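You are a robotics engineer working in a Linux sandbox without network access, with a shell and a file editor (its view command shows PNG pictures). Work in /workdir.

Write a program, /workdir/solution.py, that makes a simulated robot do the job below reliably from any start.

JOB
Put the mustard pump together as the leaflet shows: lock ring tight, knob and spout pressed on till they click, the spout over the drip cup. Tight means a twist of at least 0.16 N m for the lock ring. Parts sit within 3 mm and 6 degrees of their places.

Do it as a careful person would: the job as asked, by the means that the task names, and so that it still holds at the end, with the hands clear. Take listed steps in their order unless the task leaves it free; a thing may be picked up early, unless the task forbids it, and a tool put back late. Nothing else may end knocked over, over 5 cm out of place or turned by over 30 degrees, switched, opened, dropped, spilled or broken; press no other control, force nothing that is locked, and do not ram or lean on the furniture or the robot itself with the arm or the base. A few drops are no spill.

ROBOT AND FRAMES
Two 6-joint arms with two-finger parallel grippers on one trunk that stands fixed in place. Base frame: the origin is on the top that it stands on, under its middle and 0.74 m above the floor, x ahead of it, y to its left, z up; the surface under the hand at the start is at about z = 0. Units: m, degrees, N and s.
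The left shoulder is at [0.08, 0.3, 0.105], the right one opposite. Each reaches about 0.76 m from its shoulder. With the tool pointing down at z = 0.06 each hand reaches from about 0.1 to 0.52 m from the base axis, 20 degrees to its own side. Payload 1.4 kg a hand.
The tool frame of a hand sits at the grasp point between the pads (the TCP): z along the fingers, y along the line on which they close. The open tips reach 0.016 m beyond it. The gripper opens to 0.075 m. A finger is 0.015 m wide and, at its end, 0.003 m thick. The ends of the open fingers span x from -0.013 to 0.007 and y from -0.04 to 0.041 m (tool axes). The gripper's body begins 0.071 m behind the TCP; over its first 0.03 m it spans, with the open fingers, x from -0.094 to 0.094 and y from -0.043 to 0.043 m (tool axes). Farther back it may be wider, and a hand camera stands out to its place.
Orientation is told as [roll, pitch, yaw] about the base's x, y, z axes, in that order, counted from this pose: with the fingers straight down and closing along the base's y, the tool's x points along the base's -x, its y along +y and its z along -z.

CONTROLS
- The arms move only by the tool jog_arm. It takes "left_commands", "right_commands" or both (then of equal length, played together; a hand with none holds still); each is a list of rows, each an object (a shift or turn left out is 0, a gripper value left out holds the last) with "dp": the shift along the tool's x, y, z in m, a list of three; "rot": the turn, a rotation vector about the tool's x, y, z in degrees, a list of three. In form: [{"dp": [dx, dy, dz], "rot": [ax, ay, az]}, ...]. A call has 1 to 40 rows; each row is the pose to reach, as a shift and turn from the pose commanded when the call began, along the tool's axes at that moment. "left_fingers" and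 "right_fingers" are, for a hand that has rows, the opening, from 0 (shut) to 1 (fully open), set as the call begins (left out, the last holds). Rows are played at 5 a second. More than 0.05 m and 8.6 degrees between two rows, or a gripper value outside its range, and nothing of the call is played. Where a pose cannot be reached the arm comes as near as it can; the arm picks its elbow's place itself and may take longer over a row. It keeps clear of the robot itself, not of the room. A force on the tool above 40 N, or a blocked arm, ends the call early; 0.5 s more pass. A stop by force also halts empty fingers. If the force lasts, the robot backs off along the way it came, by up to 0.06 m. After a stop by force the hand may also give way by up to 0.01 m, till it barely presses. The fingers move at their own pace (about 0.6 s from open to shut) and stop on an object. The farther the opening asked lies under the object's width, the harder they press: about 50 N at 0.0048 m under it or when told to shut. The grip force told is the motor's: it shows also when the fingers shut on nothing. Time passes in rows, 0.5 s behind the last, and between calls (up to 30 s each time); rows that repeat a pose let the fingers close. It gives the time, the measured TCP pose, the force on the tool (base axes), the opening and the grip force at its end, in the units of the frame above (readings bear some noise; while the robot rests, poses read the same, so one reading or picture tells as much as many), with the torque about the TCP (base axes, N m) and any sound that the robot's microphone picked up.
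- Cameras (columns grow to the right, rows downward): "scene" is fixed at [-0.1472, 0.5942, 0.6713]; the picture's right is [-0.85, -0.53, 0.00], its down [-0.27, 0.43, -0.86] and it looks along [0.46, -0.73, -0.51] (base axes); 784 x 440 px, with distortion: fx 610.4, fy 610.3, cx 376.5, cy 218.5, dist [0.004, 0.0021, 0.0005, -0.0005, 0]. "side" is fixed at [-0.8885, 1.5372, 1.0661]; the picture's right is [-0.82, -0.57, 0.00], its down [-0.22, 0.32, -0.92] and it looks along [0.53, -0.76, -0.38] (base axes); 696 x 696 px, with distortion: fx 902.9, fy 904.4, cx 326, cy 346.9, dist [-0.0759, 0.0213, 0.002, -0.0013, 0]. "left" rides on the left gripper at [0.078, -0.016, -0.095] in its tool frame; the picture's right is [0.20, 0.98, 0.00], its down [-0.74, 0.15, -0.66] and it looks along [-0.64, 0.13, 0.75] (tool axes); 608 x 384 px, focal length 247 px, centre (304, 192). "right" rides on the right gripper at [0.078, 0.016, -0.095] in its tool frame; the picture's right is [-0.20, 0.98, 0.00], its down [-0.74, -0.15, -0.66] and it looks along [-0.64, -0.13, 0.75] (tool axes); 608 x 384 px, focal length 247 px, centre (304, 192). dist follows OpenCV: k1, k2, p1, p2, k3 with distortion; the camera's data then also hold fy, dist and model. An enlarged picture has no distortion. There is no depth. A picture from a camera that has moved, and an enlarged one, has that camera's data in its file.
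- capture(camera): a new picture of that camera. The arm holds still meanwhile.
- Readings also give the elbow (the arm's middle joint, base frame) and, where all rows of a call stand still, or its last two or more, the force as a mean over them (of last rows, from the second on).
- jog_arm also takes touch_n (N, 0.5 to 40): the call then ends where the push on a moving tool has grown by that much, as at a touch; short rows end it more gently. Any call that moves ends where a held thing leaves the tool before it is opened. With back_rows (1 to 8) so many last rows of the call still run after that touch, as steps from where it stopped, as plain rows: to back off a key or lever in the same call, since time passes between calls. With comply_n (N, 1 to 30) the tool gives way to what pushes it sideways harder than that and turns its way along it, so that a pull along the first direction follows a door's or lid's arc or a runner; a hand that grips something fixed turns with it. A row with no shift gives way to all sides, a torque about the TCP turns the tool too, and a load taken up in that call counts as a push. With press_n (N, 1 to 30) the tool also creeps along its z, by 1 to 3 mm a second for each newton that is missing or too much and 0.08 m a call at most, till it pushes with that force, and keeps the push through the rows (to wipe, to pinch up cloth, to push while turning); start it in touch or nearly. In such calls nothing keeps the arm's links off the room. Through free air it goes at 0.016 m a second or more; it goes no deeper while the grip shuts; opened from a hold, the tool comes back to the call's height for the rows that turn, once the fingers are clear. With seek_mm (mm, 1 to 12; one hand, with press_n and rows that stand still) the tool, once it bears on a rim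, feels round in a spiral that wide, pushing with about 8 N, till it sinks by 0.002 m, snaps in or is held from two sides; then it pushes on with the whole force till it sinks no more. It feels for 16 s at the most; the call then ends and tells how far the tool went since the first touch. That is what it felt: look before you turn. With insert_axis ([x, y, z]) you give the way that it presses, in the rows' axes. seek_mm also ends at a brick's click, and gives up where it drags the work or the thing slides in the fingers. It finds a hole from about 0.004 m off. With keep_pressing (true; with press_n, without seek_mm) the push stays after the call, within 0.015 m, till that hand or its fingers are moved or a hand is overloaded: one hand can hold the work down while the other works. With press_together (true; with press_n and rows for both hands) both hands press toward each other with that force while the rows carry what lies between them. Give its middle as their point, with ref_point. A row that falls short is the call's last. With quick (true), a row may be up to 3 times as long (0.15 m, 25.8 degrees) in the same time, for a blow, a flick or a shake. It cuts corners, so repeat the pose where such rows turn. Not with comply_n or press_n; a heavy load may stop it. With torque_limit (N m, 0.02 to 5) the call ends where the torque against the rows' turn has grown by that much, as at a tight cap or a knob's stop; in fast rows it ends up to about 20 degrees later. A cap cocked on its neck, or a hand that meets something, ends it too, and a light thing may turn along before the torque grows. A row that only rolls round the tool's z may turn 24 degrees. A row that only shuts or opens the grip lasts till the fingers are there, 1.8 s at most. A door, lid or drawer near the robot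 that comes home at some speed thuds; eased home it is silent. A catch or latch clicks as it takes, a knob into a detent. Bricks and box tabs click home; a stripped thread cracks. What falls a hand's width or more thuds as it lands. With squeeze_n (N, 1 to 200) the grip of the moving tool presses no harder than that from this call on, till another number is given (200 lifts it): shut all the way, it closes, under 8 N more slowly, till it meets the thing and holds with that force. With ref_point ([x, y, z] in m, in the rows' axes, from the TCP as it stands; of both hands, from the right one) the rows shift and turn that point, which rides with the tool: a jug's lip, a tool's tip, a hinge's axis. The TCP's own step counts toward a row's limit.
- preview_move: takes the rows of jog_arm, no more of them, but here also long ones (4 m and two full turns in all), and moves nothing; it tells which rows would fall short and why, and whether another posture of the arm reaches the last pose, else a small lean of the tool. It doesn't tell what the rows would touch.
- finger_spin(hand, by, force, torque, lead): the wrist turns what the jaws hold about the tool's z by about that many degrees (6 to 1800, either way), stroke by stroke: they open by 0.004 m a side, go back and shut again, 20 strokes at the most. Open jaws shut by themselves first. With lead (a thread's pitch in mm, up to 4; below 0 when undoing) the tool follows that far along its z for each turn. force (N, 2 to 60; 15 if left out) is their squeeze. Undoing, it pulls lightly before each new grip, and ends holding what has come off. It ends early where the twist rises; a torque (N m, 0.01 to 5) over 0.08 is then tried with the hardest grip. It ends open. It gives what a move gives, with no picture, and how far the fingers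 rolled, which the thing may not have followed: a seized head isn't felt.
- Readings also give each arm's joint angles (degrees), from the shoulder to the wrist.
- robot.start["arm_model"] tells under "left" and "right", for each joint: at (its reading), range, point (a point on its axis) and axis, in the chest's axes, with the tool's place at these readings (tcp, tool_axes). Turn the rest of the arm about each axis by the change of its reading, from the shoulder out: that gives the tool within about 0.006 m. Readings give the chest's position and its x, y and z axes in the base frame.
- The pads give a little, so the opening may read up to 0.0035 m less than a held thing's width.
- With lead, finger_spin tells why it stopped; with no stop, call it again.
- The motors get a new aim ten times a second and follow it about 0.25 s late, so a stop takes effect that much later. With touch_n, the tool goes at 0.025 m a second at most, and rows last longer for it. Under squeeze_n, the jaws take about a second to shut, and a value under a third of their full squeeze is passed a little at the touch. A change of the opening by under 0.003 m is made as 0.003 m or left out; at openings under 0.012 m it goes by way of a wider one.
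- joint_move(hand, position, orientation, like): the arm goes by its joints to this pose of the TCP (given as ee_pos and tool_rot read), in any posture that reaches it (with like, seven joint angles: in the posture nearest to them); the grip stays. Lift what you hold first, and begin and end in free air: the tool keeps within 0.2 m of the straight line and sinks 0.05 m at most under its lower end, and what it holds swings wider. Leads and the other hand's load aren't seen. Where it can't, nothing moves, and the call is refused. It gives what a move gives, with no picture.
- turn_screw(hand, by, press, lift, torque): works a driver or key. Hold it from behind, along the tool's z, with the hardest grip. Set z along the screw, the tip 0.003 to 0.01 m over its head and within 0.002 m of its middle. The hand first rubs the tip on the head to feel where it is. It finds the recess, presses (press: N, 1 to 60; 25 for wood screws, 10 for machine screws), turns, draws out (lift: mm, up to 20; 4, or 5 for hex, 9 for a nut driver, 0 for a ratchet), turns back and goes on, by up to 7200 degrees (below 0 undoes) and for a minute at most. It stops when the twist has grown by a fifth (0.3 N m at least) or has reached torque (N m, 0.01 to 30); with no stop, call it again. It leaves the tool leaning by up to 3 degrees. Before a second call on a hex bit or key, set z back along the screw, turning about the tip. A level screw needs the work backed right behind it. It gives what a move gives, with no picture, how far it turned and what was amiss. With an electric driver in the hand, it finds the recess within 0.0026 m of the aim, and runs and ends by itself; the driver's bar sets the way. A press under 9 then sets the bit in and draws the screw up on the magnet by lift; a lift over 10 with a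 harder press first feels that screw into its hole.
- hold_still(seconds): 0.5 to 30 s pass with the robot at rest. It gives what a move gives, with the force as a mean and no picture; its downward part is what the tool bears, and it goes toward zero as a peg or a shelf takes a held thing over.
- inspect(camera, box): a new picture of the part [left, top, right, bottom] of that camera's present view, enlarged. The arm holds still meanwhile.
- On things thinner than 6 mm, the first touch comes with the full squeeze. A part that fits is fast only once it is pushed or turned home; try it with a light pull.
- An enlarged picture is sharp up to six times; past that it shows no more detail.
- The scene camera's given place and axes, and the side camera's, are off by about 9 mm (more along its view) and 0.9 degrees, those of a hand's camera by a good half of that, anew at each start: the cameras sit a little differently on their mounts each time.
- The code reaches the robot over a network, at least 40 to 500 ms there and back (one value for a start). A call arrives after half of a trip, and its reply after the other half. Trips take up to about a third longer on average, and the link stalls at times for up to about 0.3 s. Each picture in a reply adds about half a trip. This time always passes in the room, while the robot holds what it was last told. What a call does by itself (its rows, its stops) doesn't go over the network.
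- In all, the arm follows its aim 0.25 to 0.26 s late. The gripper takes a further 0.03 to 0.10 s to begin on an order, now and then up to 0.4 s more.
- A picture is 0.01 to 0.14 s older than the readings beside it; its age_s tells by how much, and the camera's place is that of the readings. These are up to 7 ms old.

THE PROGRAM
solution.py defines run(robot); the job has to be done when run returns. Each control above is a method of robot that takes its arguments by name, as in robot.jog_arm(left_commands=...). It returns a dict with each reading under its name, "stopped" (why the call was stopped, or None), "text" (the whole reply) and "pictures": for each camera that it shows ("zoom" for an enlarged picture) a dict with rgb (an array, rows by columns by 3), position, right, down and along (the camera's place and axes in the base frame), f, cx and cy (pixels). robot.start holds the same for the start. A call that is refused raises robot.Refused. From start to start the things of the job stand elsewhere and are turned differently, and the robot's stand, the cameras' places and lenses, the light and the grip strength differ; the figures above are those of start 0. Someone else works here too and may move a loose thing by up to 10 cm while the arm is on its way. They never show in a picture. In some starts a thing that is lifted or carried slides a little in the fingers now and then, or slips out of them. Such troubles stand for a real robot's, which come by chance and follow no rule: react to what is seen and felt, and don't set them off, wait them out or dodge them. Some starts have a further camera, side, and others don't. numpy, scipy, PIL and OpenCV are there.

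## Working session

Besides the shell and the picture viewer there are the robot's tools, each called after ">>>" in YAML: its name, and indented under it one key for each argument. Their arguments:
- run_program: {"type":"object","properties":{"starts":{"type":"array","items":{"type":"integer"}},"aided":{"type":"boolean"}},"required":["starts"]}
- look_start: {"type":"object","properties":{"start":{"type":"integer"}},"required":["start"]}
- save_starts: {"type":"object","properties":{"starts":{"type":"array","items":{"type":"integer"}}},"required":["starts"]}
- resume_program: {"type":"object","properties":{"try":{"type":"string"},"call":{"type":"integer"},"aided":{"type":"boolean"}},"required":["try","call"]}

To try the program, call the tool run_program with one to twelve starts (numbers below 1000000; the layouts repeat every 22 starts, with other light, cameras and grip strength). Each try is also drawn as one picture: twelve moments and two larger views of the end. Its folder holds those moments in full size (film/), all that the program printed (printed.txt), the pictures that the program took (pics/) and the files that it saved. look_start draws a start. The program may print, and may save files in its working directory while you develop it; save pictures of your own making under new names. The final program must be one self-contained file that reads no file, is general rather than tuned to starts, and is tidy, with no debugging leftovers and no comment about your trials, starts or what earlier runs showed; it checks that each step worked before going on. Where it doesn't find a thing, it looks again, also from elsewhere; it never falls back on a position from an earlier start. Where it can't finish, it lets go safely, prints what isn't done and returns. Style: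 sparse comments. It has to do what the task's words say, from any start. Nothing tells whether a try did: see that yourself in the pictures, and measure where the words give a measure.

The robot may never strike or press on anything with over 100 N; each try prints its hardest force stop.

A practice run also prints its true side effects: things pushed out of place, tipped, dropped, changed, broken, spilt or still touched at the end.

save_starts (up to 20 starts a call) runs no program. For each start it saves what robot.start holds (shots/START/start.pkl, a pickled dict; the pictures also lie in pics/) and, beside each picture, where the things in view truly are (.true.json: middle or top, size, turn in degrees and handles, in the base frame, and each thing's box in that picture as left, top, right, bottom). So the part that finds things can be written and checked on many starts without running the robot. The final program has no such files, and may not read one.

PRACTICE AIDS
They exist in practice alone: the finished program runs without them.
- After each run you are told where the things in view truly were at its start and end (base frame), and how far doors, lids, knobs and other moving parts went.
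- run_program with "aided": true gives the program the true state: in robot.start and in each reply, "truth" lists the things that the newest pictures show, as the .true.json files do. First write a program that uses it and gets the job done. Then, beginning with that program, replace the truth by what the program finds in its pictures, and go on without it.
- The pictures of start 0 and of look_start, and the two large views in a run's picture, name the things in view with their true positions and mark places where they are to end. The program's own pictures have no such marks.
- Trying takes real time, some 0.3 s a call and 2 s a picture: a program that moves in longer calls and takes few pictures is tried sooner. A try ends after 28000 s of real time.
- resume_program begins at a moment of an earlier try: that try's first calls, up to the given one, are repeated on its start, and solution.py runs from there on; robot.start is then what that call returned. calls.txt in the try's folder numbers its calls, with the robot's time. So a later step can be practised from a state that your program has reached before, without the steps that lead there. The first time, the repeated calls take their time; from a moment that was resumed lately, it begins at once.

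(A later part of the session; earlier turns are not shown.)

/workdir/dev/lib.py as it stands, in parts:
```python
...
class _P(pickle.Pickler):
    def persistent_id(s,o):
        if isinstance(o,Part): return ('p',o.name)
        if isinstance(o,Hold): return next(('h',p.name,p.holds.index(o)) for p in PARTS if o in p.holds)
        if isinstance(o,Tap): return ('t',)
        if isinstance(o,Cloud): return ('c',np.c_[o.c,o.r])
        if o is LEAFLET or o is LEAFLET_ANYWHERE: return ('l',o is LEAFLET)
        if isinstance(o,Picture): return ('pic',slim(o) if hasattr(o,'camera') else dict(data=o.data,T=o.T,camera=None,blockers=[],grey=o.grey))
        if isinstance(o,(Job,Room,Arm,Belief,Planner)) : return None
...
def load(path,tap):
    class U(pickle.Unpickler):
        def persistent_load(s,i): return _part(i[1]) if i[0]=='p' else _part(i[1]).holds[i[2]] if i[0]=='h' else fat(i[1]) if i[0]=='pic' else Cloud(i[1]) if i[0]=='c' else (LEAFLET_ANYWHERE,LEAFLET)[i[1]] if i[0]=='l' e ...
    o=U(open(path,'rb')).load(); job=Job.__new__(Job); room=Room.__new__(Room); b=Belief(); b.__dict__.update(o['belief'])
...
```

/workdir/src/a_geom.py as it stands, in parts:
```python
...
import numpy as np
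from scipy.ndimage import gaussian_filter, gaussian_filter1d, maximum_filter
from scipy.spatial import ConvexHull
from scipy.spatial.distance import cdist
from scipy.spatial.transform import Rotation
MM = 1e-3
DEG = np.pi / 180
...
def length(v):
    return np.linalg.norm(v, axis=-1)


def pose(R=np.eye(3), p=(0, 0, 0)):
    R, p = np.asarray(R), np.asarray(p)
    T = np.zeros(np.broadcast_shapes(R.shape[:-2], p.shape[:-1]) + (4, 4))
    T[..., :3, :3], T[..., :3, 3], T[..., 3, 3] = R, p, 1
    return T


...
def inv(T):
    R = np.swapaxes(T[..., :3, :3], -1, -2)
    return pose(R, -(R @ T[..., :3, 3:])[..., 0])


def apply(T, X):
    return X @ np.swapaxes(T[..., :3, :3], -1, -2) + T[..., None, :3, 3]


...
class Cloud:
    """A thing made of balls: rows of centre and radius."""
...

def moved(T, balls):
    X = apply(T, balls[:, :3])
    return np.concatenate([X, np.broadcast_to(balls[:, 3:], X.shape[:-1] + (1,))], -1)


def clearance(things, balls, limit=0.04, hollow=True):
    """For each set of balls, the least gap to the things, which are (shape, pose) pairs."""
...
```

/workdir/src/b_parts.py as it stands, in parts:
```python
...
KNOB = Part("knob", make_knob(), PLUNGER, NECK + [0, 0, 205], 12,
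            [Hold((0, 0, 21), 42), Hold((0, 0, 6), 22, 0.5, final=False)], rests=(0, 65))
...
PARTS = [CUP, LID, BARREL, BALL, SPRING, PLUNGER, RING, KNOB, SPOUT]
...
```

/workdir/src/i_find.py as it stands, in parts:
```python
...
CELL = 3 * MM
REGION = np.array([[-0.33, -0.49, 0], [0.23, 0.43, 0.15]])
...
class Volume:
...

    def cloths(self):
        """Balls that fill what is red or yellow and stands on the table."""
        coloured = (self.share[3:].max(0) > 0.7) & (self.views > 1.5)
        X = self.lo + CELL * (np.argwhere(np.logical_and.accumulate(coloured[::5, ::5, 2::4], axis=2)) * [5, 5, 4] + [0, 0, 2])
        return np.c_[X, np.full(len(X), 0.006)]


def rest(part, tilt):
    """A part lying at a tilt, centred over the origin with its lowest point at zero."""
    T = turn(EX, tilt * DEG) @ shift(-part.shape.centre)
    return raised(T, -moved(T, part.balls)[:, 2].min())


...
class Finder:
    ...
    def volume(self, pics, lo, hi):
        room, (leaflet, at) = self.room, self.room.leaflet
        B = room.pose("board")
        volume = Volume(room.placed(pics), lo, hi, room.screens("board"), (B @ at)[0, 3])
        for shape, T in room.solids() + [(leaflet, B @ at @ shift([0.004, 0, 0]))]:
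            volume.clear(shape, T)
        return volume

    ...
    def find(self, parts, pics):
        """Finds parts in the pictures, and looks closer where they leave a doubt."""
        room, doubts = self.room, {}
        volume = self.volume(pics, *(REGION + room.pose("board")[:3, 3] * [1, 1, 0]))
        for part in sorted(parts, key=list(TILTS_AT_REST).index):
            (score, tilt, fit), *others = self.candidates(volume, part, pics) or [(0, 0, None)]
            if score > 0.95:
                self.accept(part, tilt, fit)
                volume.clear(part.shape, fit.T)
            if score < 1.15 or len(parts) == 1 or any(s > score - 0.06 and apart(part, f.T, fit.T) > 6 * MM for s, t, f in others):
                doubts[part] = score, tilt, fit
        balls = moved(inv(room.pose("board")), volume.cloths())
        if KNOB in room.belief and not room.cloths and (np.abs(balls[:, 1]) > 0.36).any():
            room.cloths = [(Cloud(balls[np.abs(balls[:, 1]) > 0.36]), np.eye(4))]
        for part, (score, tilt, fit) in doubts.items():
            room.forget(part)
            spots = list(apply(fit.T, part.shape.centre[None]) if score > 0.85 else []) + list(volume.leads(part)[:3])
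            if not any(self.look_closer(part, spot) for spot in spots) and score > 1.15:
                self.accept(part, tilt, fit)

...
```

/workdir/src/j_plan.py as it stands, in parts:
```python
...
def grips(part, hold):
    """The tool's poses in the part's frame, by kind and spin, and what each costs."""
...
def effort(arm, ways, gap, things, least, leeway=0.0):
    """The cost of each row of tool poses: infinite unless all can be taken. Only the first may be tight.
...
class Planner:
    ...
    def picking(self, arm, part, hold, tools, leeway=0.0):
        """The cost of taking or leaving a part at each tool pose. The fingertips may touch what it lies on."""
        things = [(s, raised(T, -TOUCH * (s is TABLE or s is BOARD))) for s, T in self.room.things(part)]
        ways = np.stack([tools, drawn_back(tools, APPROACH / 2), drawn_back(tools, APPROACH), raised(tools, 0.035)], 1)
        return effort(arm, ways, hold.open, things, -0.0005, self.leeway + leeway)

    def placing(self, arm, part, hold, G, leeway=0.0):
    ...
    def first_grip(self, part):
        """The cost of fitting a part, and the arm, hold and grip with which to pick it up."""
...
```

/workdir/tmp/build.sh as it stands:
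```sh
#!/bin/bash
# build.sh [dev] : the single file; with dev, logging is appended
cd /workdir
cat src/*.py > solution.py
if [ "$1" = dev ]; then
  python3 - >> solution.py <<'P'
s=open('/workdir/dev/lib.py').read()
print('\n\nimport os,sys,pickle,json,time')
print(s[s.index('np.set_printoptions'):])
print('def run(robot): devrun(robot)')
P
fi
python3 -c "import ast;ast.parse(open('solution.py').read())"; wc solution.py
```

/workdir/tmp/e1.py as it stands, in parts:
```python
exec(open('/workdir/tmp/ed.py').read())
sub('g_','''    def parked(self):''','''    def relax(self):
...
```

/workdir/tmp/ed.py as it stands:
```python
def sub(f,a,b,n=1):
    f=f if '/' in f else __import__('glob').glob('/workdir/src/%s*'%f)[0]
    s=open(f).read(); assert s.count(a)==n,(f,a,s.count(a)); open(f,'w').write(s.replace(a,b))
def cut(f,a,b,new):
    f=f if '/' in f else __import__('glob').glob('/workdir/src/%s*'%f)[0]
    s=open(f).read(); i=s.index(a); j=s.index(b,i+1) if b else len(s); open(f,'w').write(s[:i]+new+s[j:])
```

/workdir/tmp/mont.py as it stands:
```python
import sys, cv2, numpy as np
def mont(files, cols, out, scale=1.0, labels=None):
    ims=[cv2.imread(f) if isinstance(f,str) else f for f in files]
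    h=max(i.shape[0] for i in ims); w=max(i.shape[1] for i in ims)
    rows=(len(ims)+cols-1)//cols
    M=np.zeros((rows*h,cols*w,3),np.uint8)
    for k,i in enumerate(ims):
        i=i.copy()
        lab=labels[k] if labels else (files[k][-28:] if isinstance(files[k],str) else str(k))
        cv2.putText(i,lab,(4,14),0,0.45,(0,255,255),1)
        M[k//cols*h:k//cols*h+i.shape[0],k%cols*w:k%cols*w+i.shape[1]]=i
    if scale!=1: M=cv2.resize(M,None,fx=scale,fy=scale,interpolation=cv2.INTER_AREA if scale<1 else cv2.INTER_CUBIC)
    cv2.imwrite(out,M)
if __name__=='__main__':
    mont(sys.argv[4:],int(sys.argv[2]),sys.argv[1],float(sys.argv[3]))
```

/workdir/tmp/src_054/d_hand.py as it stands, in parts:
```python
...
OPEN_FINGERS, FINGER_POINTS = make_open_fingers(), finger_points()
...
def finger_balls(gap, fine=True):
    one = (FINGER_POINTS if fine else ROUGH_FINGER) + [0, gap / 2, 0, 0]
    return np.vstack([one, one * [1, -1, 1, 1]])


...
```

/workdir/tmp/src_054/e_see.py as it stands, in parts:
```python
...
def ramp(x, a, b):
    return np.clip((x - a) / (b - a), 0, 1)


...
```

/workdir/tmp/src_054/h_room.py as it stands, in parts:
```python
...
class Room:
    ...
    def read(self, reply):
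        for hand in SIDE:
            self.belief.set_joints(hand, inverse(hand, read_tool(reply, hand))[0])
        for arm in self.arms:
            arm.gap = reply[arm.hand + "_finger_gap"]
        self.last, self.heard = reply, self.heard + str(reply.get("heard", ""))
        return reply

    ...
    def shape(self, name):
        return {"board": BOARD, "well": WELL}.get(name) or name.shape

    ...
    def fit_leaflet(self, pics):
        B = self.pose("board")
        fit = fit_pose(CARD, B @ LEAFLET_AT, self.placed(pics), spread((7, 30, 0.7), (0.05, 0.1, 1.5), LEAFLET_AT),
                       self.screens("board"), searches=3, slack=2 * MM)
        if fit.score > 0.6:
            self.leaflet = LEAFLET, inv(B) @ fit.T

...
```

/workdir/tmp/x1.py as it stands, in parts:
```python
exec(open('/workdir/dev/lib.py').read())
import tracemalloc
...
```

```bash
cd /workdir && cat > tmp/x2.py <<'P'
exec(open('/workdir/dev/lib.py').read())
job=load('runs/067_start290/s_lockring.pkl',None); room=job.room
K=room.pose(KNOB); c=apply(K,KNOB.shape.centre[None])[0]
s,T=room.cloths[0]; X=apply(room.pose('board'),s.c)-c
near=X[length(X[:,:2])<0.06]; print(c*1e3); print((near*1e3).round().astype(int).tolist())
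t=time.time(); cost,arm,hold,G=job.plan.first_grip(KNOB); print(cost,arm.hand,KNOB.holds.index(hold),time.time()-t); Tt=K@G; print('y',Tt[:3,1],'z',Tt[:3,2])
for hold in KNOB.holds:
    G,price=grips(KNOB,hold); tools=K@G; ok=np.isfinite(price)&(tools[:,2,2]<0.1)
    cost=np.full(len(G),np.inf); cost[ok]=price[ok]+job.plan.picking(room.arms[1],KNOB,hold,tools[ok])
    az=np.round(np.arctan2(tools[:,1,1],tools[:,0,1])/DEG/15).astype(int)*15
    print({int(a):round(cost[az==a].min(),1) for a in np.unique(az)})
P
python3 tmp/x2.py; ls runs/067_start290/ | grep knob | tr '\n' ' '; python3 tmp/mont.py tmp/m.jpg 3 0.7 runs/067_start290/o41[0-9]_*knob.jpg runs/067_start290/o42[0-6]_*knob.jpg
```

```text
[ 384.89 -593.95   15.18]
[[-53, -15, -9], [-53, -15, 3], [-53, -15, 15], [-53, -15, 27], [-53, -15, 39], [-53, -15, 51], [-53, -15, 63], [-38, -45, -9], [-38, -45, 3], [-38, -45, 15], [-38, -45, 27], [-38, -45, 39], [-38, -30, -9], [-38, -30, 3], [-38, -30, 15], [-38, -30, 27], [-38, -30, 39], [-38, -30, 51], [-23, -45, -9], [-23, -45, 3], [-23, -45, 15], [-23, -45, 27], [-23, -30, -9], [-23, -30, 3], [-23, -30, 15], [-8, -46, -9], [-8, -46, 3]]
8.864633734216449 right 1 6.074845552444458
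y [ 0.18  0.98 -0.01] z [ 0.14 -0.03 -0.99]
{-165: np.float64(inf), -150: np.float64(inf), -135: np.float64(inf), -120: np.float64(inf), -105: np.float64(inf), -90: np.float64(inf), -75: np.float64(inf), -60: np.float64(inf), -45: np.float64(3.3), -30: np.float64(2.2), -15: np.float64(2.1), 0: np.float64(inf), 15: np.float64(inf), 30: np.float64(inf), 45: np.float64(inf), 60: np.float64(inf), 75: np.float64(2.1), 90: np.float64(1.3), 105: np.float64(inf), 120: np.float64(inf), 135: np.float64(1.5), 150: np.float64(1.5), 165: np.float64(1.3), 180: np.float64(inf)}
{-165: np.float64(inf), -150: np.float64(inf), -135: np.float64(inf), -120: np.float64(inf), -105: np.float64(inf), -90: np.float64(inf), -75: np.float64(inf), -60: np.float64(inf), -45: np.float64(3.1), -30: np.float64(1.8), -15: np.float64(1.6), 0: np.float64(1.5), 15: np.float64(1.3), 30: np.float64(1.5), 45: np.float64(1.3), 60: np.float64(1.8), 75: np.float64(1.1), 90: np.float64(1.2), 105: np.float64(2.3), 120: np.float64(inf), 135: np.float64(2.1), 150: np.float64(1.5), 165: np.float64(1.5), 180: np.float64(inf)}
o415_r_knob.jpg o416_s_knob.jpg o418_r_knob.jpg o421_r_knob.jpg o424_r_knob.jpg o428_r_knob.jpg o428_s_knob.jpg o430_l_knob.jpg o431_s_knob.jpg o433_l_knob.jpg o435_l_knob.jpg o440_l_knob.jpg o446_l_knob.jpg o446_r_knob.jpg o451_l_knob.jpg o451_r_knob.jpg o456_l_knob.jpg o456_r_knob.jpg o461_l_knob.jpg o461_r_knob.jpg o466_l_knob.jpg o466_r_knob.jpg o486_l_knob.jpg o486_r_knob.jpg s_knob.pkl 
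```

View /workdir/tmp/m.jpg

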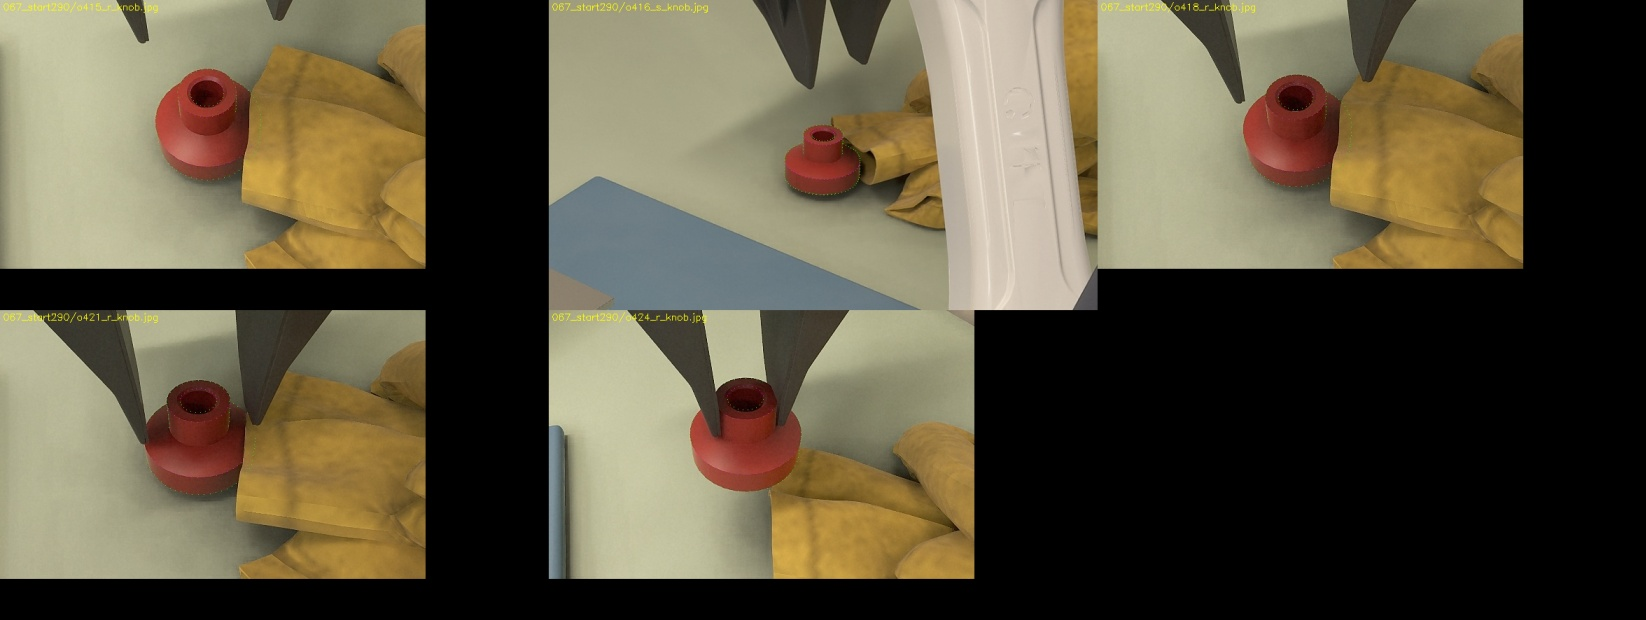

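```bash
cd /workdir && ls dev tmp | tr '\n' ' ' | cut -c1-2500; echo; find runs -name "*.pkl" | grep -v "/s_" | sed 's/start[0-9]*/S/' | sort | uniq -c | head -20; ls -d runs/*_start* | awk -F'start' '{if ($2%22==4) print $0}' | tr '\n' ' '; ls -la runs/067_start290/s_found.pkl
```

```text
dev: __pycache__ ba.py drop.py f1.py f2.py fd0.pkl fd1.pkl fd10.pkl fd11.pkl fd13.pkl fd14.pkl fd15.pkl fd16.pkl fd18.pkl fd19.pkl fd20.pkl fd21.pkl fd3.pkl fd4.pkl fd5.pkl fd6.pkl fd7.pkl fd8.pkl fd9.pkl fitk.py k0.py k1.py kin0.py lay0.pkl lay1.pkl lay10.pkl lay11.pkl lay13.pkl lay14.pkl lay15.pkl lay16.pkl lay17.pkl lay18.pkl lay19.pkl lay20.pkl lay21.pkl lay3.pkl lay4.pkl lay5.pkl lay6.pkl lay7.pkl lay8.pkl lay9.pkl lib.py m1.py m2.py m3.py m4.py m5.py m6.py models.py replay.py sfm.py sfm2.py sv0.pkl sv1.pkl sv10.pkl sv11.pkl sv13.pkl sv14.pkl sv15.pkl sv16.pkl sv18.pkl sv19.pkl sv20.pkl sv21.pkl sv3.pkl sv4.pkl sv5.pkl sv6.pkl sv7.pkl sv8.pkl sv9.pkl t1.py t2.py t3.py t4.py t5.py t6.py t7.py  tmp: __pycache__ a.png a.py a0.png a1.png all.sh b.png b.py b1.py build.sh c.py cand_066.py cov.py d.py e.py e1.py e2.py e3.py ed.py ev.sh f.py f1.py f2.py f3.py g_old.py good_046.py good_057.py good_065.py l1.py l13.jpg l5.jpg lg.sh m.jpg m.png m1.png m2.png m3.png mont.py o1.txt o2.txt p1.py p2.py p3.py press.py q1.py q2.py q3.py q4.py r1.py r2.py sfm.pkl sm.sh sol_main.py src_054 st.py t1.py t2.py v.py v2.py w1.py x1.py x2.py x_press.py 

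      1 runs/006_S/log.pkl
      1 runs/010_S/log.pkl
      1 runs/011_S/ba.pkl
      2 runs/011_S/log.pkl
      1 runs/011_S/sfm.pkl
      3 runs/012_S/log.pkl
      1 runs/013_S/survey.pkl
      1 runs/014_S/survey.pkl
      1 runs/015_S/survey.pkl
      1 runs/016_S/out.pkl
      1 runs/017_S/survey.pkl
      1 runs/041_S/cam.pkl
      1 runs/054_S/cj1007.pkl
      1 runs/054_S/cj1014.pkl
      1 runs/054_S/cj1039.pkl
      1 runs/054_S/cj1050.pkl
      1 runs/054_S/cj1058.pkl
      1 runs/054_S/cj1067.pkl
      1 runs/054_S/cj1114.pkl
      1 runs/054_S/cj1123.pkl
runs/011_start4 runs/012_start4 runs/027_start4 runs/035_start4 runs/046_start114 runs/050_start180 runs/057_start224 runs/064_start268 runs/066_start290 runs/067_start290 -rw-r--r-- 1 agent agent 2576575 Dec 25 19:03 runs/067_start290/s_found.pkl
```

```bash
cd /workdir && cat tmp/f3.py | head -30; grep -ln "sv%d\|sv{" dev/*.py tmp/*.py; head -20 dev/f2.py
```

```text
exec(open('/workdir/dev/lib.py').read())
for n in [int(a) for a in sys.argv[1:]]:
    tap=type('T',(),{})(); job=load(f'runs/029_start{n}/s_close.pkl',tap); room=job.room; F=job.finder; B=room.pose('board'); off=B[:3,3]-np.r_[tap.truth['blue drying board']['centre'][:2],0]
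    t=tap.truth['pump spout']; D=lambda T: length(apply(T,SPOUT.shape.centre[None])[0]-off-t['centre'])*1e3
    if SPOUT in room.belief: T=room.pose(SPOUT); print(n,'found d%.0f lean %.0f/%d roll %.0f'%(D(T),lean(T)/DEG,t['tilt'],np.arcsin(T[2,0])/DEG)); continue
    for part,spot,pics in job.close:
        t0=time.time(); vol=F.volume(pics,spot*[1,1,0]-[.09,.09,0],spot*[1,1,0]+[.09,.09,.15])
        g=F.candidates(vol,part,pics)
        print(n,len(pics),'%.1fs'%(time.time()-t0),' | '.join('%.2f %.2f d%.0f l%.0f r%.0f'%(s,f.merit(),D(f.T),lean(f.T)/DEG,np.arcsin(f.T[2,0])/DEG) for s,tl,f in g[:6]),t['tilt'])
        gs=sorted((F.refine(vol,part,*x) for x in F.guesses(vol,part,(0,0.012))),key=lambda g:-g[0])[:24]; t0=time.time()
        fits=[(s,fit_pose(part.shape,T,pics,doubt_of(part,T,5,10),room.screens(part),searches=3,slack=.6*MM)) for s,tl,T in gs]
        fits.sort(key=lambda f:-f[1].merit())
        print('   wide %.1fs'%(time.time()-t0),' | '.join('%.2f %.2f %.2f d%.0f l%.0f r%.0f'%(s,F.rate(vol,part,95,f.T[None])[0],f.merit(),D(f.T),lean(f.T)/DEG,np.arcsin(f.T[2,0])/DEG) for s,f in fits[:6]))
dev/replay.py
tmp/a.py
tmp/f1.py
tmp/f2.py
tmp/l1.py
tmp/v.py
exec(open('/workdir/dev/f1.py').read().split("def back")[0])
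# vertices: tip inner, tip outer, kink, shoulder, back tip, back far
V=np.array([(6,0,14),(6,1.8,13.5),(6,6.4,-12),(6,21,-48),(-6.3,0,15),(-40,0,-30)],float)
sig=np.array([(1,.05,1),(1,1,1),(2,2,3),(3,3,.01),(1,.1,1),(3,1,.01)])
V0=V.copy()
segs=[(1,2,(0,1,0),14),(2,3,(0,1,0),16),(4,5,(-1,0,0),20),(0,1,(.3,0,1),3),(0,4,(0,-1,1),5)]
def pts(V,gap):
    X=[];N=[];Tn=[];W=[]
    for a,c,n,m in segs:
        if gap<.04 and c>=4: continue
        t=np.linspace(0,1,2*m+1)[1::2]
        for s in (1,-1):
            w=np.zeros((m,6)); w[:,a]=1-t; w[:,c]=t; f=np.array([1,s,1])
            X.append((w@V*MM+[0,gap/2,0])*f); N.append(np.tile(np.array(n)*f,(m,1))); Tn.append(np.tile(unit(V[c]-V[a])*f,(m,1))); W.append((w[:,:,None]*f*MM).reshape(m,18))
    return [np.vstack(x) for x in (X,N,Tn,W)]
for tolmm in (5,5,4,3,2,2,1.5,1,1,.6,.4,.3,.2,.2):
    n=6*len(keys)+18; H=np.zeros((n,n)); g=np.zeros(n); sc=[]
    def add(cols,J,e,w=1): H[np.ix_(cols,cols)]+=(J.T*w)@J; g[cols]+=(J.T*w)@e
    for k,gap,M,P in views:
        C=M@twist(mt[k]); X,N,Tn,W=pts(V,gap); nv=unit(np.cross(Tn,X-C[:3,3])); nv*=np.sign((nv*N).sum(1))[:,None]
```

```bash
cd /workdir && cat tmp/l1.py | head -12; head -c 1200 tmp/f2.py; cat dev/replay.py | head -20
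```

```text
exec(open('/workdir/dev/replay.py').read().split('if __name__')[0])
for n in [int(a) for a in sys.argv[1:]] or ALL:
  tap=type('T',(),{})(); job=load(f'dev/sv{n}.pkl',tap); room=job.room; B=room.pose('board'); off=B[:3,3]-np.r_[tap.truth['blue drying board']['centre'][:2],0]
  for p in job.pics: p.T=B@p.on_board
  out=[]
  for L,a in ((300,30),(306,30),(312,32)):
    CARD=Shape().box("white",(0,-210,0),(3,210,L),step=6).done()
    T0=B@shift([.186,0,0.003])@turn(EY,a*DEG); t0=time.time()
    cov=spread((7,30,.7),(0.05,0.1,1.5),inv(B)@T0)
    f=fit_pose(CARD,T0,job.pics,cov,room.screens('board'),searches=3,slack=2*MM)
    c=(inv(B)@f.T)[:3,3]*1e3; t=tap.truth.get('pump leaflet'); tc=(np.array(t['centre'])+off-B[:3,3])*1e3
    out.append('%.2f x%.0f dx%.0f dy%.0f yaw %.0f'%(f.score,c[0],tc[0]-c[0],tc[1]-c[1],heading(inv(B)@f.T)/DEG-t['yaw']-90))
exec(open('/workdir/dev/replay.py').read().split('if __name__')[0])
for n in [int(a) for a in sys.argv[1:]] or ALL:
    tap=type('T',(),{})(); job=load(f'dev/sv{n}.pkl',tap); room=job.room; B=room.pose('board'); off=B[:3,3]-np.r_[tap.truth['blue drying board']['centre'][:2],0]
    room.fit_leaflet(job.pics); t0=time.time(); vol=job.finder.volume(job.pics,*(REGION+B[:3,3]*[1,1,0])); line=[]
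    for part in TILTS_AT_REST:
        g=job.finder.candidates(vol,part,job.pics); t=tap.truth[TN[part.name]]
        D=lambda f: length(apply(f.T,part.shape.centre[None])[0]-off-t['centre'])*1e3
        ok=g and D(g[0][2])<13 and (part is BALL or abs(lean(g[0][2].T)/DEG-t['tilt'])<6)
        if ok and part is LID: ok=abs(wrap(heading(g[0][2].T)-(t['yaw']+90)*DEG))<.1
        if not ok or g[0][0]<1.1: print('  %-9s tilt %3d:'%(part.name,t['tilt']),' | '.join('%.2f %.2f d%.0f l%.0f'%(s,f.merit(),D(f),lean(f.T)/DEG) for s,tl,f in g[:3]))
        if g and g[0][0]>1: room.hang(part,'board',g[0][2].T,2,2); vol.clear(part.shape,g[0][2].T)
    c=vol.cloths(); cb=apply(inv(B),c[:,:3])*1e3
    print('start',n,'%.0fs'%(time.time()-t0),'cloth',len(c),[ (int(k.sum()),np.abs(cb[k,1]).min().round(),cb[k,2].maxexec(open('/workdir/dev/lib.py').read())
import PIL.Image
def loadpic(p):
    j=json.load(open(p.replace('.png','.json'))); j['rgb']=np.array(PIL.Image.open(p).convert('RGB')); return j
class Fake:
    Refused=Exception
    def __init__(s,n): s.start=pickle.load(open(f'/workdir/shots/{n}/start.pkl','rb')); s.n=0; s.truth={}
    def capture(s,camera): return {'pictures':{camera:s.next}}
    def inspect(s,camera,box): return {'pictures':{'zoom':s.next}}
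    def log(s,*a): pass
def replay(run,n,verbose=True):
    """re-registers the pictures of a survey run; gives job with .pics"""
    rb=Fake(n); job=Job(rb); room=job.room; fs=sorted(f for f in glob.glob(run+'/pics/*.png') if '/000_' not in f); job.pics=[]; out=[]
    rb.truth=load(run+'/s_survey.pkl',type('T',(),{})()).room.robot.truth
    park=np.r_[REST[0],RAISED[1:]] if '027' in run else REST
    for h in SIDE: room.belief.set_joints(h,park)
    for arm in room.arms: arm.gap=OPENING
    for k,f in enumerate(fs):
        rb.next=loadpic(f)
        if k==0: pic=room.overview()
```

```bash
cd /workdir && cat > tmp/x3.py <<'P'
exec(open('/workdir/dev/lib.py').read())
ims=[]
for n in (4,15,10,9):
    tap=type('T',(),{})(); job=load(f'dev/sv{n}.pkl',tap); room=job.room; B=room.pose('board'); off=B[:3,3]-np.r_[tap.truth['blue drying board']['centre'][:2],0]
    room.fit_leaflet(job.pics); vol=job.finder.volume(job.pics,*(REGION+B[:3,3]*[1,1,0]))
    row=[]
    for k in (2,4,6,8,10,13,17):
        im=np.zeros(vol.share.shape[1:3]+(3,)); y=vol.share[4,:,:,k]; r=vol.share[3,:,:,k]
        im[...,1]=y*.6+.4*(y>.7); im[...,2]=np.maximum(im[...,1],r); im[...,0]=.4*(vol.views[:,:,k]<1.5)
        im=cv2.resize((im[60:,:70]*255).astype(np.uint8),None,fx=3,fy=3,interpolation=0); im[:,:2]=255; row.append(im)
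    ims.append(np.hstack(row)); print(n,B[:2,3])
cv2.imwrite('tmp/m.png',np.vstack(ims[:2]))
P
python3 tmp/x3.py
```

```text
Traceback (most recent call last):
  File "/workdir/tmp/x3.py", line 4, in <module>
    tap=type('T',(),{})(); job=load(f'dev/sv{n}.pkl',tap); room=job.room; B=room.pose('board'); off=B[:3,3]-np.r_[tap.truth['blue drying board']['centre'][:2],0]
                               ~~~~^^^^^^^^^^^^^^^^^^^^^^
  File "<string>", line 85, in load
AttributeError: 'T' object has no attribute 'start'
```

View /workdir/tmp/m.png

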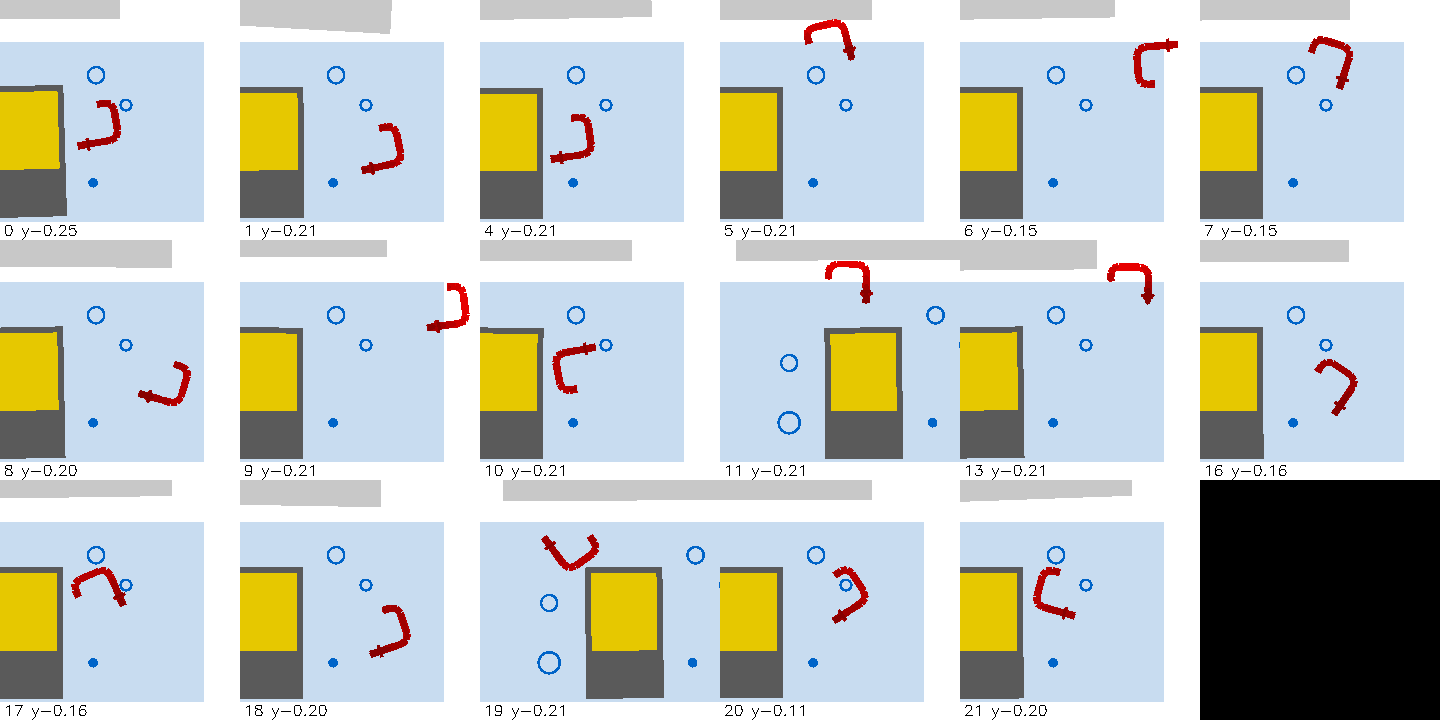

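```bash
cd /workdir && sed -i "s/type('T',(),{})()/type('T',(),{'start':{}})()/" tmp/x3.py && python3 tmp/x3.py
```

```text
Traceback (most recent call last):
  File "/workdir/tmp/x3.py", line 4, in <module>
    tap=type('T',(),{'start':{}})(); job=load(f'dev/sv{n}.pkl',tap); room=job.room; B=room.pose('board'); off=B[:3,3]-np.r_[tap.truth['blue drying board']['centre'][:2],0]
                                         ~~~~^^^^^^^^^^^^^^^^^^^^^^
  File "<string>", line 85, in load
AttributeError: 'Room' object has no attribute 'last'
```

View /workdir/tmp/m.png

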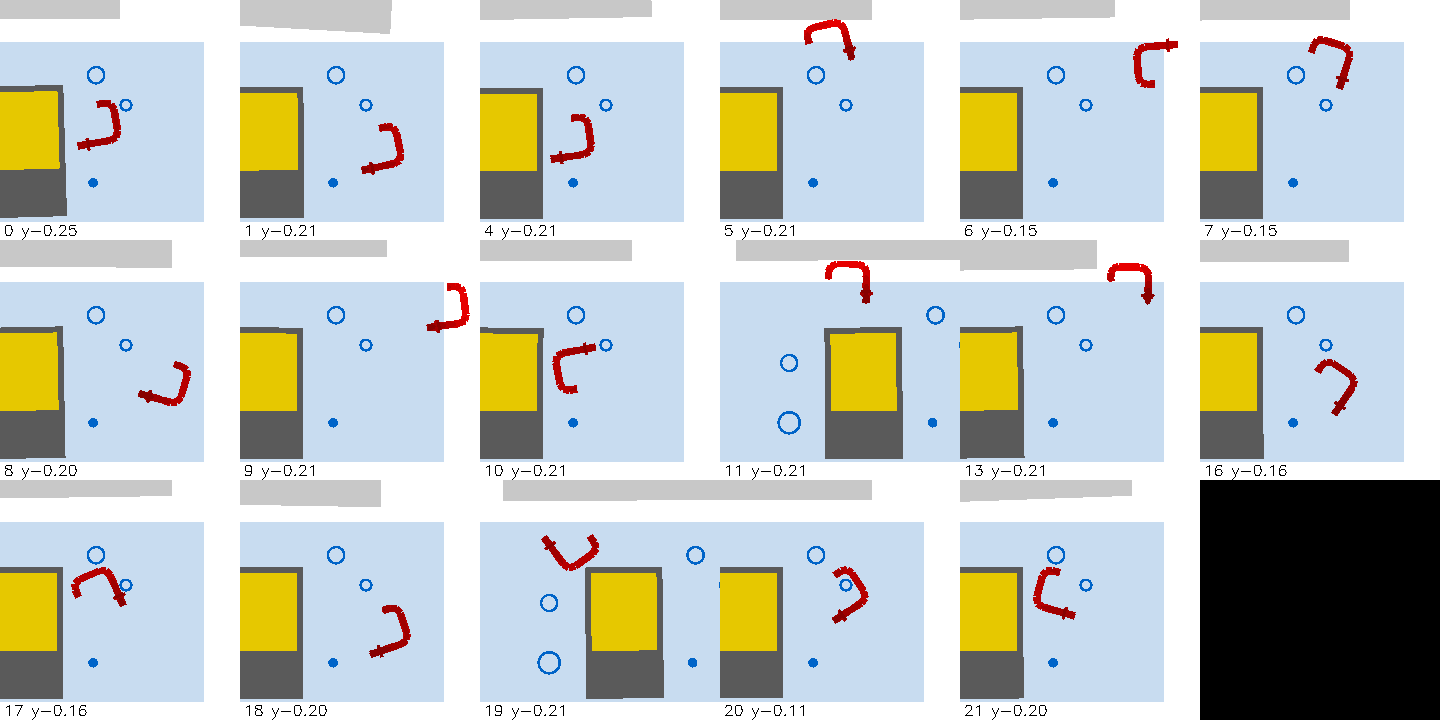

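```bash
cd /workdir && sed -i "s/{'start':{}}/{'start':{'right_ee_pos':0}}/" tmp/x3.py && rm tmp/m.png && python3 tmp/x3.py
```

```text
4 [ 0.33 -0.21]
15 [ 0.33 -0.2 ]
10 [ 0.31 -0.21]
9 [ 0.33 -0.21]
```

View /workdir/tmp/m.png

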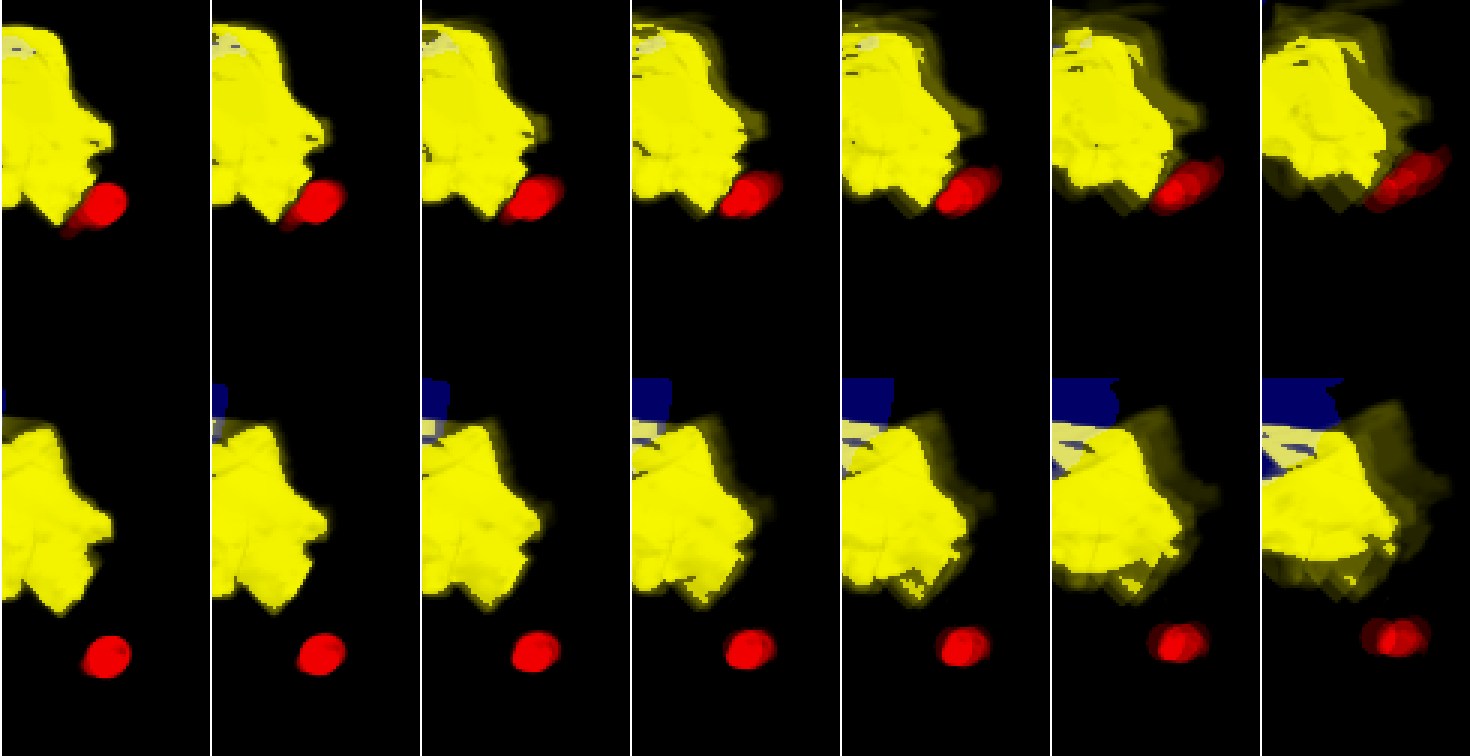

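```bash
cd /workdir && python3 - <<'P'
exec(open('/workdir/tmp/ed.py').read())
sub('a_',"from scipy.spatial import ConvexHull\n","from scipy.spatial import ConvexHull, KDTree\n")
sub('a_','''def moved(T, balls):''','''class Heap:
    """A soft thing, given by points that fill it."""

    def __init__(self, points):
        self.tree, self.lo, self.hi = KDTree(points), points.min(0) - 2 * MM, points.max(0) + 2 * MM

    def distance(self, X, hollow=True):
        return self.tree.query(X, distance_upper_bound=0.1)[0] - 2 * MM


def moved(T, balls):''')
cut('i_','    def cloths(self):','def rest(part','''    def cloths(self):
        """Points that fill what is red or yellow and stands on the table."""
        coloured = (self.share[3:].max(0) > 0.7) & (self.views > 1.5)
        return self.lo + CELL * (np.argwhere(np.logical_and.accumulate(coloured[::2, ::2, 2::2], axis=2)) * 2 + [0, 0, 2])


''')
cut('i_','        balls = moved(inv(room.pose("board")), volume.cloths())','        for part, (score, tilt, fit) in doubts','''        cloths = apply(inv(room.pose("board")), volume.cloths())
        cloths = cloths[np.abs(cloths[:, 1]) > 0.36]
        if KNOB in room.belief and len(cloths) and not room.cloths:
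            room.cloths = [(Heap(cloths), np.eye(4))]
''')
sub('j_','''        """The cost of taking or leaving a part at each tool pose. The fingertips may touch what it lies on."""''',
'''        """The cost of taking or leaving a part at each tool pose. The fingertips may touch what it lies on, but shun cloth."""''')
sub('j_','''        return effort(arm, ways, hold.open, things, -0.0005, self.leeway + leeway)
''','''        tips = moved(inv(self.room.pose("board")) @ tools, finger_balls(hold.open)[np.tile(FINGER_POINTS[:, 2] > 0, 2)])
        cloth = 4 * ramp(clearance(self.room.cloths, tips, 0.02), 0.02, 0)
        return effort(arm, ways, hold.open, things, -0.0005, self.leeway + leeway) + cloth
''')
sub('/workdir/dev/lib.py',"        if isinstance(o,Cloud): return ('c',np.c_[o.c,o.r])\n","        if isinstance(o,Cloud): return ('c',np.c_[o.c,o.r])\n        if isinstance(o,Heap): return ('heap',np.array(o.tree.data))\n")
sub('/workdir/dev/lib.py',"Cloud(i[1]) if i[0]=='c' else (LEAF","Cloud(i[1]) if i[0]=='c' else Heap(i[1]) if i[0]=='heap' else (LEAF")
P
cat > tmp/x4.py <<'P'
exec(open('/workdir/dev/lib.py').read())
import resource
for n in map(int,sys.argv[1:]):
    tap=type('T',(),{'start':{'right_ee_pos':0}})(); job=load(f'dev/sv{n}.pkl',tap); room=job.room; B=room.pose('board')
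    room.fit_leaflet(job.pics); room.cloths=[]; job.finder.look_closer=lambda p,s: False
    keep={}
    o=job.finder.accept
    def acc(part,tilt,fit): o(part,tilt,fit); keep[part]=(tilt,fit)
    job.finder.accept=acc
    job.finder.find(PARTS,job.pics); room.wary=False
    for p,a in keep.items():
        if p not in room.belief: o(p,*a)
    H=room.cloths[0][0] if room.cloths else None
    print(n,'points',H and H.tree.n,flush=True)
    if not H: continue
    for p in PARTS:
        if p not in room.belief: continue
        d=H.distance(apply(inv(B)@room.pose(p),p.balls[:,:3])).min()
        if d<0.05:
            t=time.time(); c,*g=job.plan.first_grip(p); line='   %s %.0f mm: cost %.1f %.1fs'%(p.name,d*1e3,c,time.time()-t)
            if g:
                arm,hold,G=g; T=room.pose(p)@G; tips=moved(inv(B)@T[None],finger_balls(hold.open)[np.tile(FINGER_POINTS[:,2]>0,2)])
                line+=' %s hold %d y %s z %s tips %.0f'%(arm.hand,p.holds.index(hold),T[:3,1],T[:3,2],1e3*clearance(room.cloths,tips)[0])
            print(line,'mem',resource.getrusage(0).ru_maxrss>>10,flush=True)
            if p is KNOB:
                X=apply(B,H.tree.data)-apply(room.pose(p),p.shape.centre[None])[0]; X=X[length(X[:,:2])<.036]; print('   ',np.unique((X[:,:2]*1e3).round().astype(int),axis=0).tolist())
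P
(python3 tmp/x4.py 4 0 1 3 5 6 7 8 9 10 > tmp/o1.txt 2>&1 &  python3 tmp/x4.py 15 11 13 14 16 18 19 20 21 > tmp/o2.txt 2>&1; wait); cat tmp/o1.txt tmp/o2.txt
```

```text
4 points 5099
   knob 4 mm: cost inf 2.0s right hold 0 y [-0. -1.  0.] z [ 0. -0. -1.] tips -0 mem 405
    [[-26, -22], [-26, -16], [-20, -28], [-20, -22], [-14, -28], [-8, -34], [-8, -28], [-2, -34], [-2, -28], [4, -34], [16, -22]]
0 points 4045
1 points 2601
   lock ring 39 mm: cost inf 1.1s right hold 0 y [-0.39  0.92 -0.01] z [0.01 0.01 1.  ] tips 26 mem 443
3 points 5242
   lid 38 mm: cost 5.2 1.0s left hold 0 y [ 1.    0.09 -0.01] z [ 0.05 -0.6  -0.8 ] tips 40 mem 476
5 points 3856
6 points 1106
7 points 4514
   lid 33 mm: cost 2.9 0.6s right hold 0 y [-0.78  0.63 -0.01] z [ 0.46  0.55 -0.7 ] tips 40 mem 507
8 points 5009
   lid 44 mm: cost 4.4 0.5s right hold 0 y [-0.44 -0.9   0.  ] z [ 0.63 -0.31 -0.71] tips 40 mem 535
9 points 4930
10 points 4640
   lock ring 49 mm: cost inf 1.5s right hold 0 y [-0.    0.93  0.37] z [-0.01 -0.37  0.93] tips 40 mem 567
15 points 4519
   knob 4 mm: cost inf 2.1s right hold 0 y [-0.   -1.    0.01] z [ 0.01 -0.01 -1.  ] tips 11 mem 402
    [[18, -19]]
11 points 5355
13 points 4784
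14 points 4567
16 points 4009
18 points 3625
   lid 20 mm: cost 1.3 1.1s right hold 0 y [-0.71  0.7   0.  ] z [ 0.28  0.28 -0.92] tips 40 mem 514
19 points 5595
20 points 5101
   lid 45 mm: cost 5.8 0.8s left hold 0 y [ 0.91  0.41 -0.01] z [ 0.09 -0.23 -0.97] tips 40 mem 538
   knob 49 mm: cost 9.2 1.7s right hold 0 y [ 0.94 -0.09  0.33] z [ 0.3  -0.24 -0.92] tips 40 mem 538
    []
21 points 4436
```

```bash
cd /workdir && python3 - <<'P'
exec(open('/workdir/tmp/ed.py').read())
sub('a_',"from scipy.ndimage import gaussian_filter,","from scipy.ndimage import binary_opening, gaussian_filter,")
cut('i_','    def cloths(self):','def rest(part','''    def cloths(self):
        """Points that fill what is red or yellow and stands on the table."""
        coloured = (self.share[3:].max(0) > 0.7) & (self.views > 1.5)
        standing = binary_opening(np.logical_and.accumulate(coloured[::2, ::2, 2::2], axis=2), np.ones((2, 2, 1)))
        return self.lo + CELL * (2 * np.argwhere(standing) + [0, 0, 2])


''')
P
cat > tmp/x5.py <<'P'
exec(open('/workdir/dev/lib.py').read())
import resource
for n,run in ((4,'067_start290'),(4,'064_start268'),(15,sys.argv[1])):
    tap=type('T',(),{'start':{'right_ee_pos':0}})(); job=load(f'dev/sv{n}.pkl',tap); room=job.room
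    room.fit_leaflet(job.pics); room.cloths=[]; job.finder.look_closer=lambda p,s: False
    job.finder.find([KNOB],job.pics); cl=room.cloths
    job=load(f'runs/{run}/s_lockring.pkl',None); room=job.room; B=room.pose('board'); room.cloths=cl; p=KNOB
    X=apply(B,cl[0][0].tree.data)-apply(room.pose(p),p.shape.centre[None])[0]; X=X[length(X[:,:2])<.036]; print('   ',np.unique((X[:,:2]*1e3).round().astype(int),axis=0).tolist())
    for k in range(3):
        t=time.time(); c,arm,hold,G=job.plan.first_grip(p); T=room.pose(p)@G; tips=moved(inv(B)@T[None],finger_balls(hold.open)[np.tile(FINGER_POINTS[:,2]>0,2)])
        print(run,'cost %.1f %.1fs'%(c,time.time()-t),' %s hold %d y %s z %s tips %.0f'%(arm.hand,p.holds.index(hold),T[:3,1],T[:3,2],1e3*clearance(room.cloths,tips)[0]),resource.getrusage(0).ru_maxrss>>10)
P
R=$(ls -d runs/06[045]_start* | awk -F'start' '{if ($2%22==15) print $0}' | head -1); echo $R; python3 tmp/x5.py ${R#runs/}
```

```text
runs/065_start279
    [[-26, -21], [-20, -27], [-20, -21], [-14, -27], [-8, -33], [-8, -27], [-2, -33], [-2, -27], [4, -33]]
067_start290 cost 10.2 3.3s  right hold 1 y [-0.94  0.35 -0.01] z [-0.04 -0.13 -0.99] tips 19 406
067_start290 cost 10.0 3.3s  right hold 1 y [-0.94  0.35 -0.01] z [-0.04 -0.13 -0.99] tips 19 406
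067_start290 cost 9.9 3.6s  right hold 1 y [-0.94  0.35 -0.01] z [ 0.01 -0.01 -1.  ] tips 18 406
    [[-29, -21], [-23, -27], [-23, -21], [-17, -27], [-11, -33], [-11, -27], [-5, -33], [-5, -27], [1, -33]]
064_start268 cost 10.3 3.1s  right hold 1 y [-0.94  0.35 -0.  ] z [-0.09 -0.25 -0.97] tips 18 455
064_start268 cost 10.2 3.7s  right hold 1 y [-0.94  0.35 -0.  ] z [-0.04 -0.13 -0.99] tips 19 455
064_start268 cost 10.4 3.3s  right hold 0 y [-0.94  0.35 -0.  ] z [ 0. -0. -1.] tips 21 455
    []
065_start279 cost 8.3 4.4s  right hold 1 y [ 0.5   0.87 -0.01] z [ 0.33 -0.19 -0.92] tips 40 485
065_start279 cost 8.4 4.6s  right hold 1 y [ 0.64  0.77 -0.01] z [ 0.38 -0.32 -0.87] tips 39 485
065_start279 cost 8.2 4.5s  right hold 1 y [ 0.64  0.77 -0.01] z [ 0.29 -0.25 -0.92] tips 40 485
```

```bash
cd /workdir && tmp/build.sh && awk 'length>130 {print FILENAME": "FNR": "length": "$0}' src/*.py
```

```text
  2340  15354 120932 solution.py
src/g_motion.py: 205: 132:         self.follow(self.rows(corners, 0.8 if self.held else 1.0, things()), 4, **({} if fingers is None else {"fingers": fingers}))
src/h_room.py: 257: 135:                 rays = turn(EZ, draw(0, 2 * np.pi, n)) @ turn(EY, np.pi / 2 + draw(*height, n) * DEG) @ turn(EZ, draw(0, 2 * np.pi, n))
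src/i_find.py: 114: 132:     return length(apply(A, np.vstack([X, 2 * part.shape.centre - X])) - apply(B, np.vstack([X, 2 * part.shape.centre - X]))).max(-1)
src/i_find.py: 157: 134:         overhang = (np.abs(centre[:, :2]) - [0.145, 0.295]).max(1) * (tilt % 180 == 0) * (centre[:, 2] > part.shape.centre[2] + 0.006)
src/i_find.py: 182: 134:         guesses = sorted((self.refine(volume, part, *guess) for guess in self.guesses(volume, part, (0, 0.012))), key=lambda g: -g[0])
src/i_find.py: 221: 131:                     fits.append((tilt, fit_pose(part.shape, T, pics[:1], doubt_at_rest(part, tilt, T, 5, 6), screens, searches=1)))
src/i_find.py: 229: 131:         pics = self.close_ups(part, spot + np.vstack([grid((-size, size), (-size, size), z) for z in (-0.02, max(spot[2], 0.04))]))
src/i_find.py: 245: 131:             if score < 1.15 or len(parts) == 1 or any(s > score - 0.06 and apart(part, f.T, fit.T) > 6 * MM for s, t, f in others):
src/j_plan.py: 175: 131:                         ok = clearance([(TABLE, np.eye(4))], moved(rest(part, tilt) @ G, hand_balls(arm.hand, hold.open))) > -TOUCH
```

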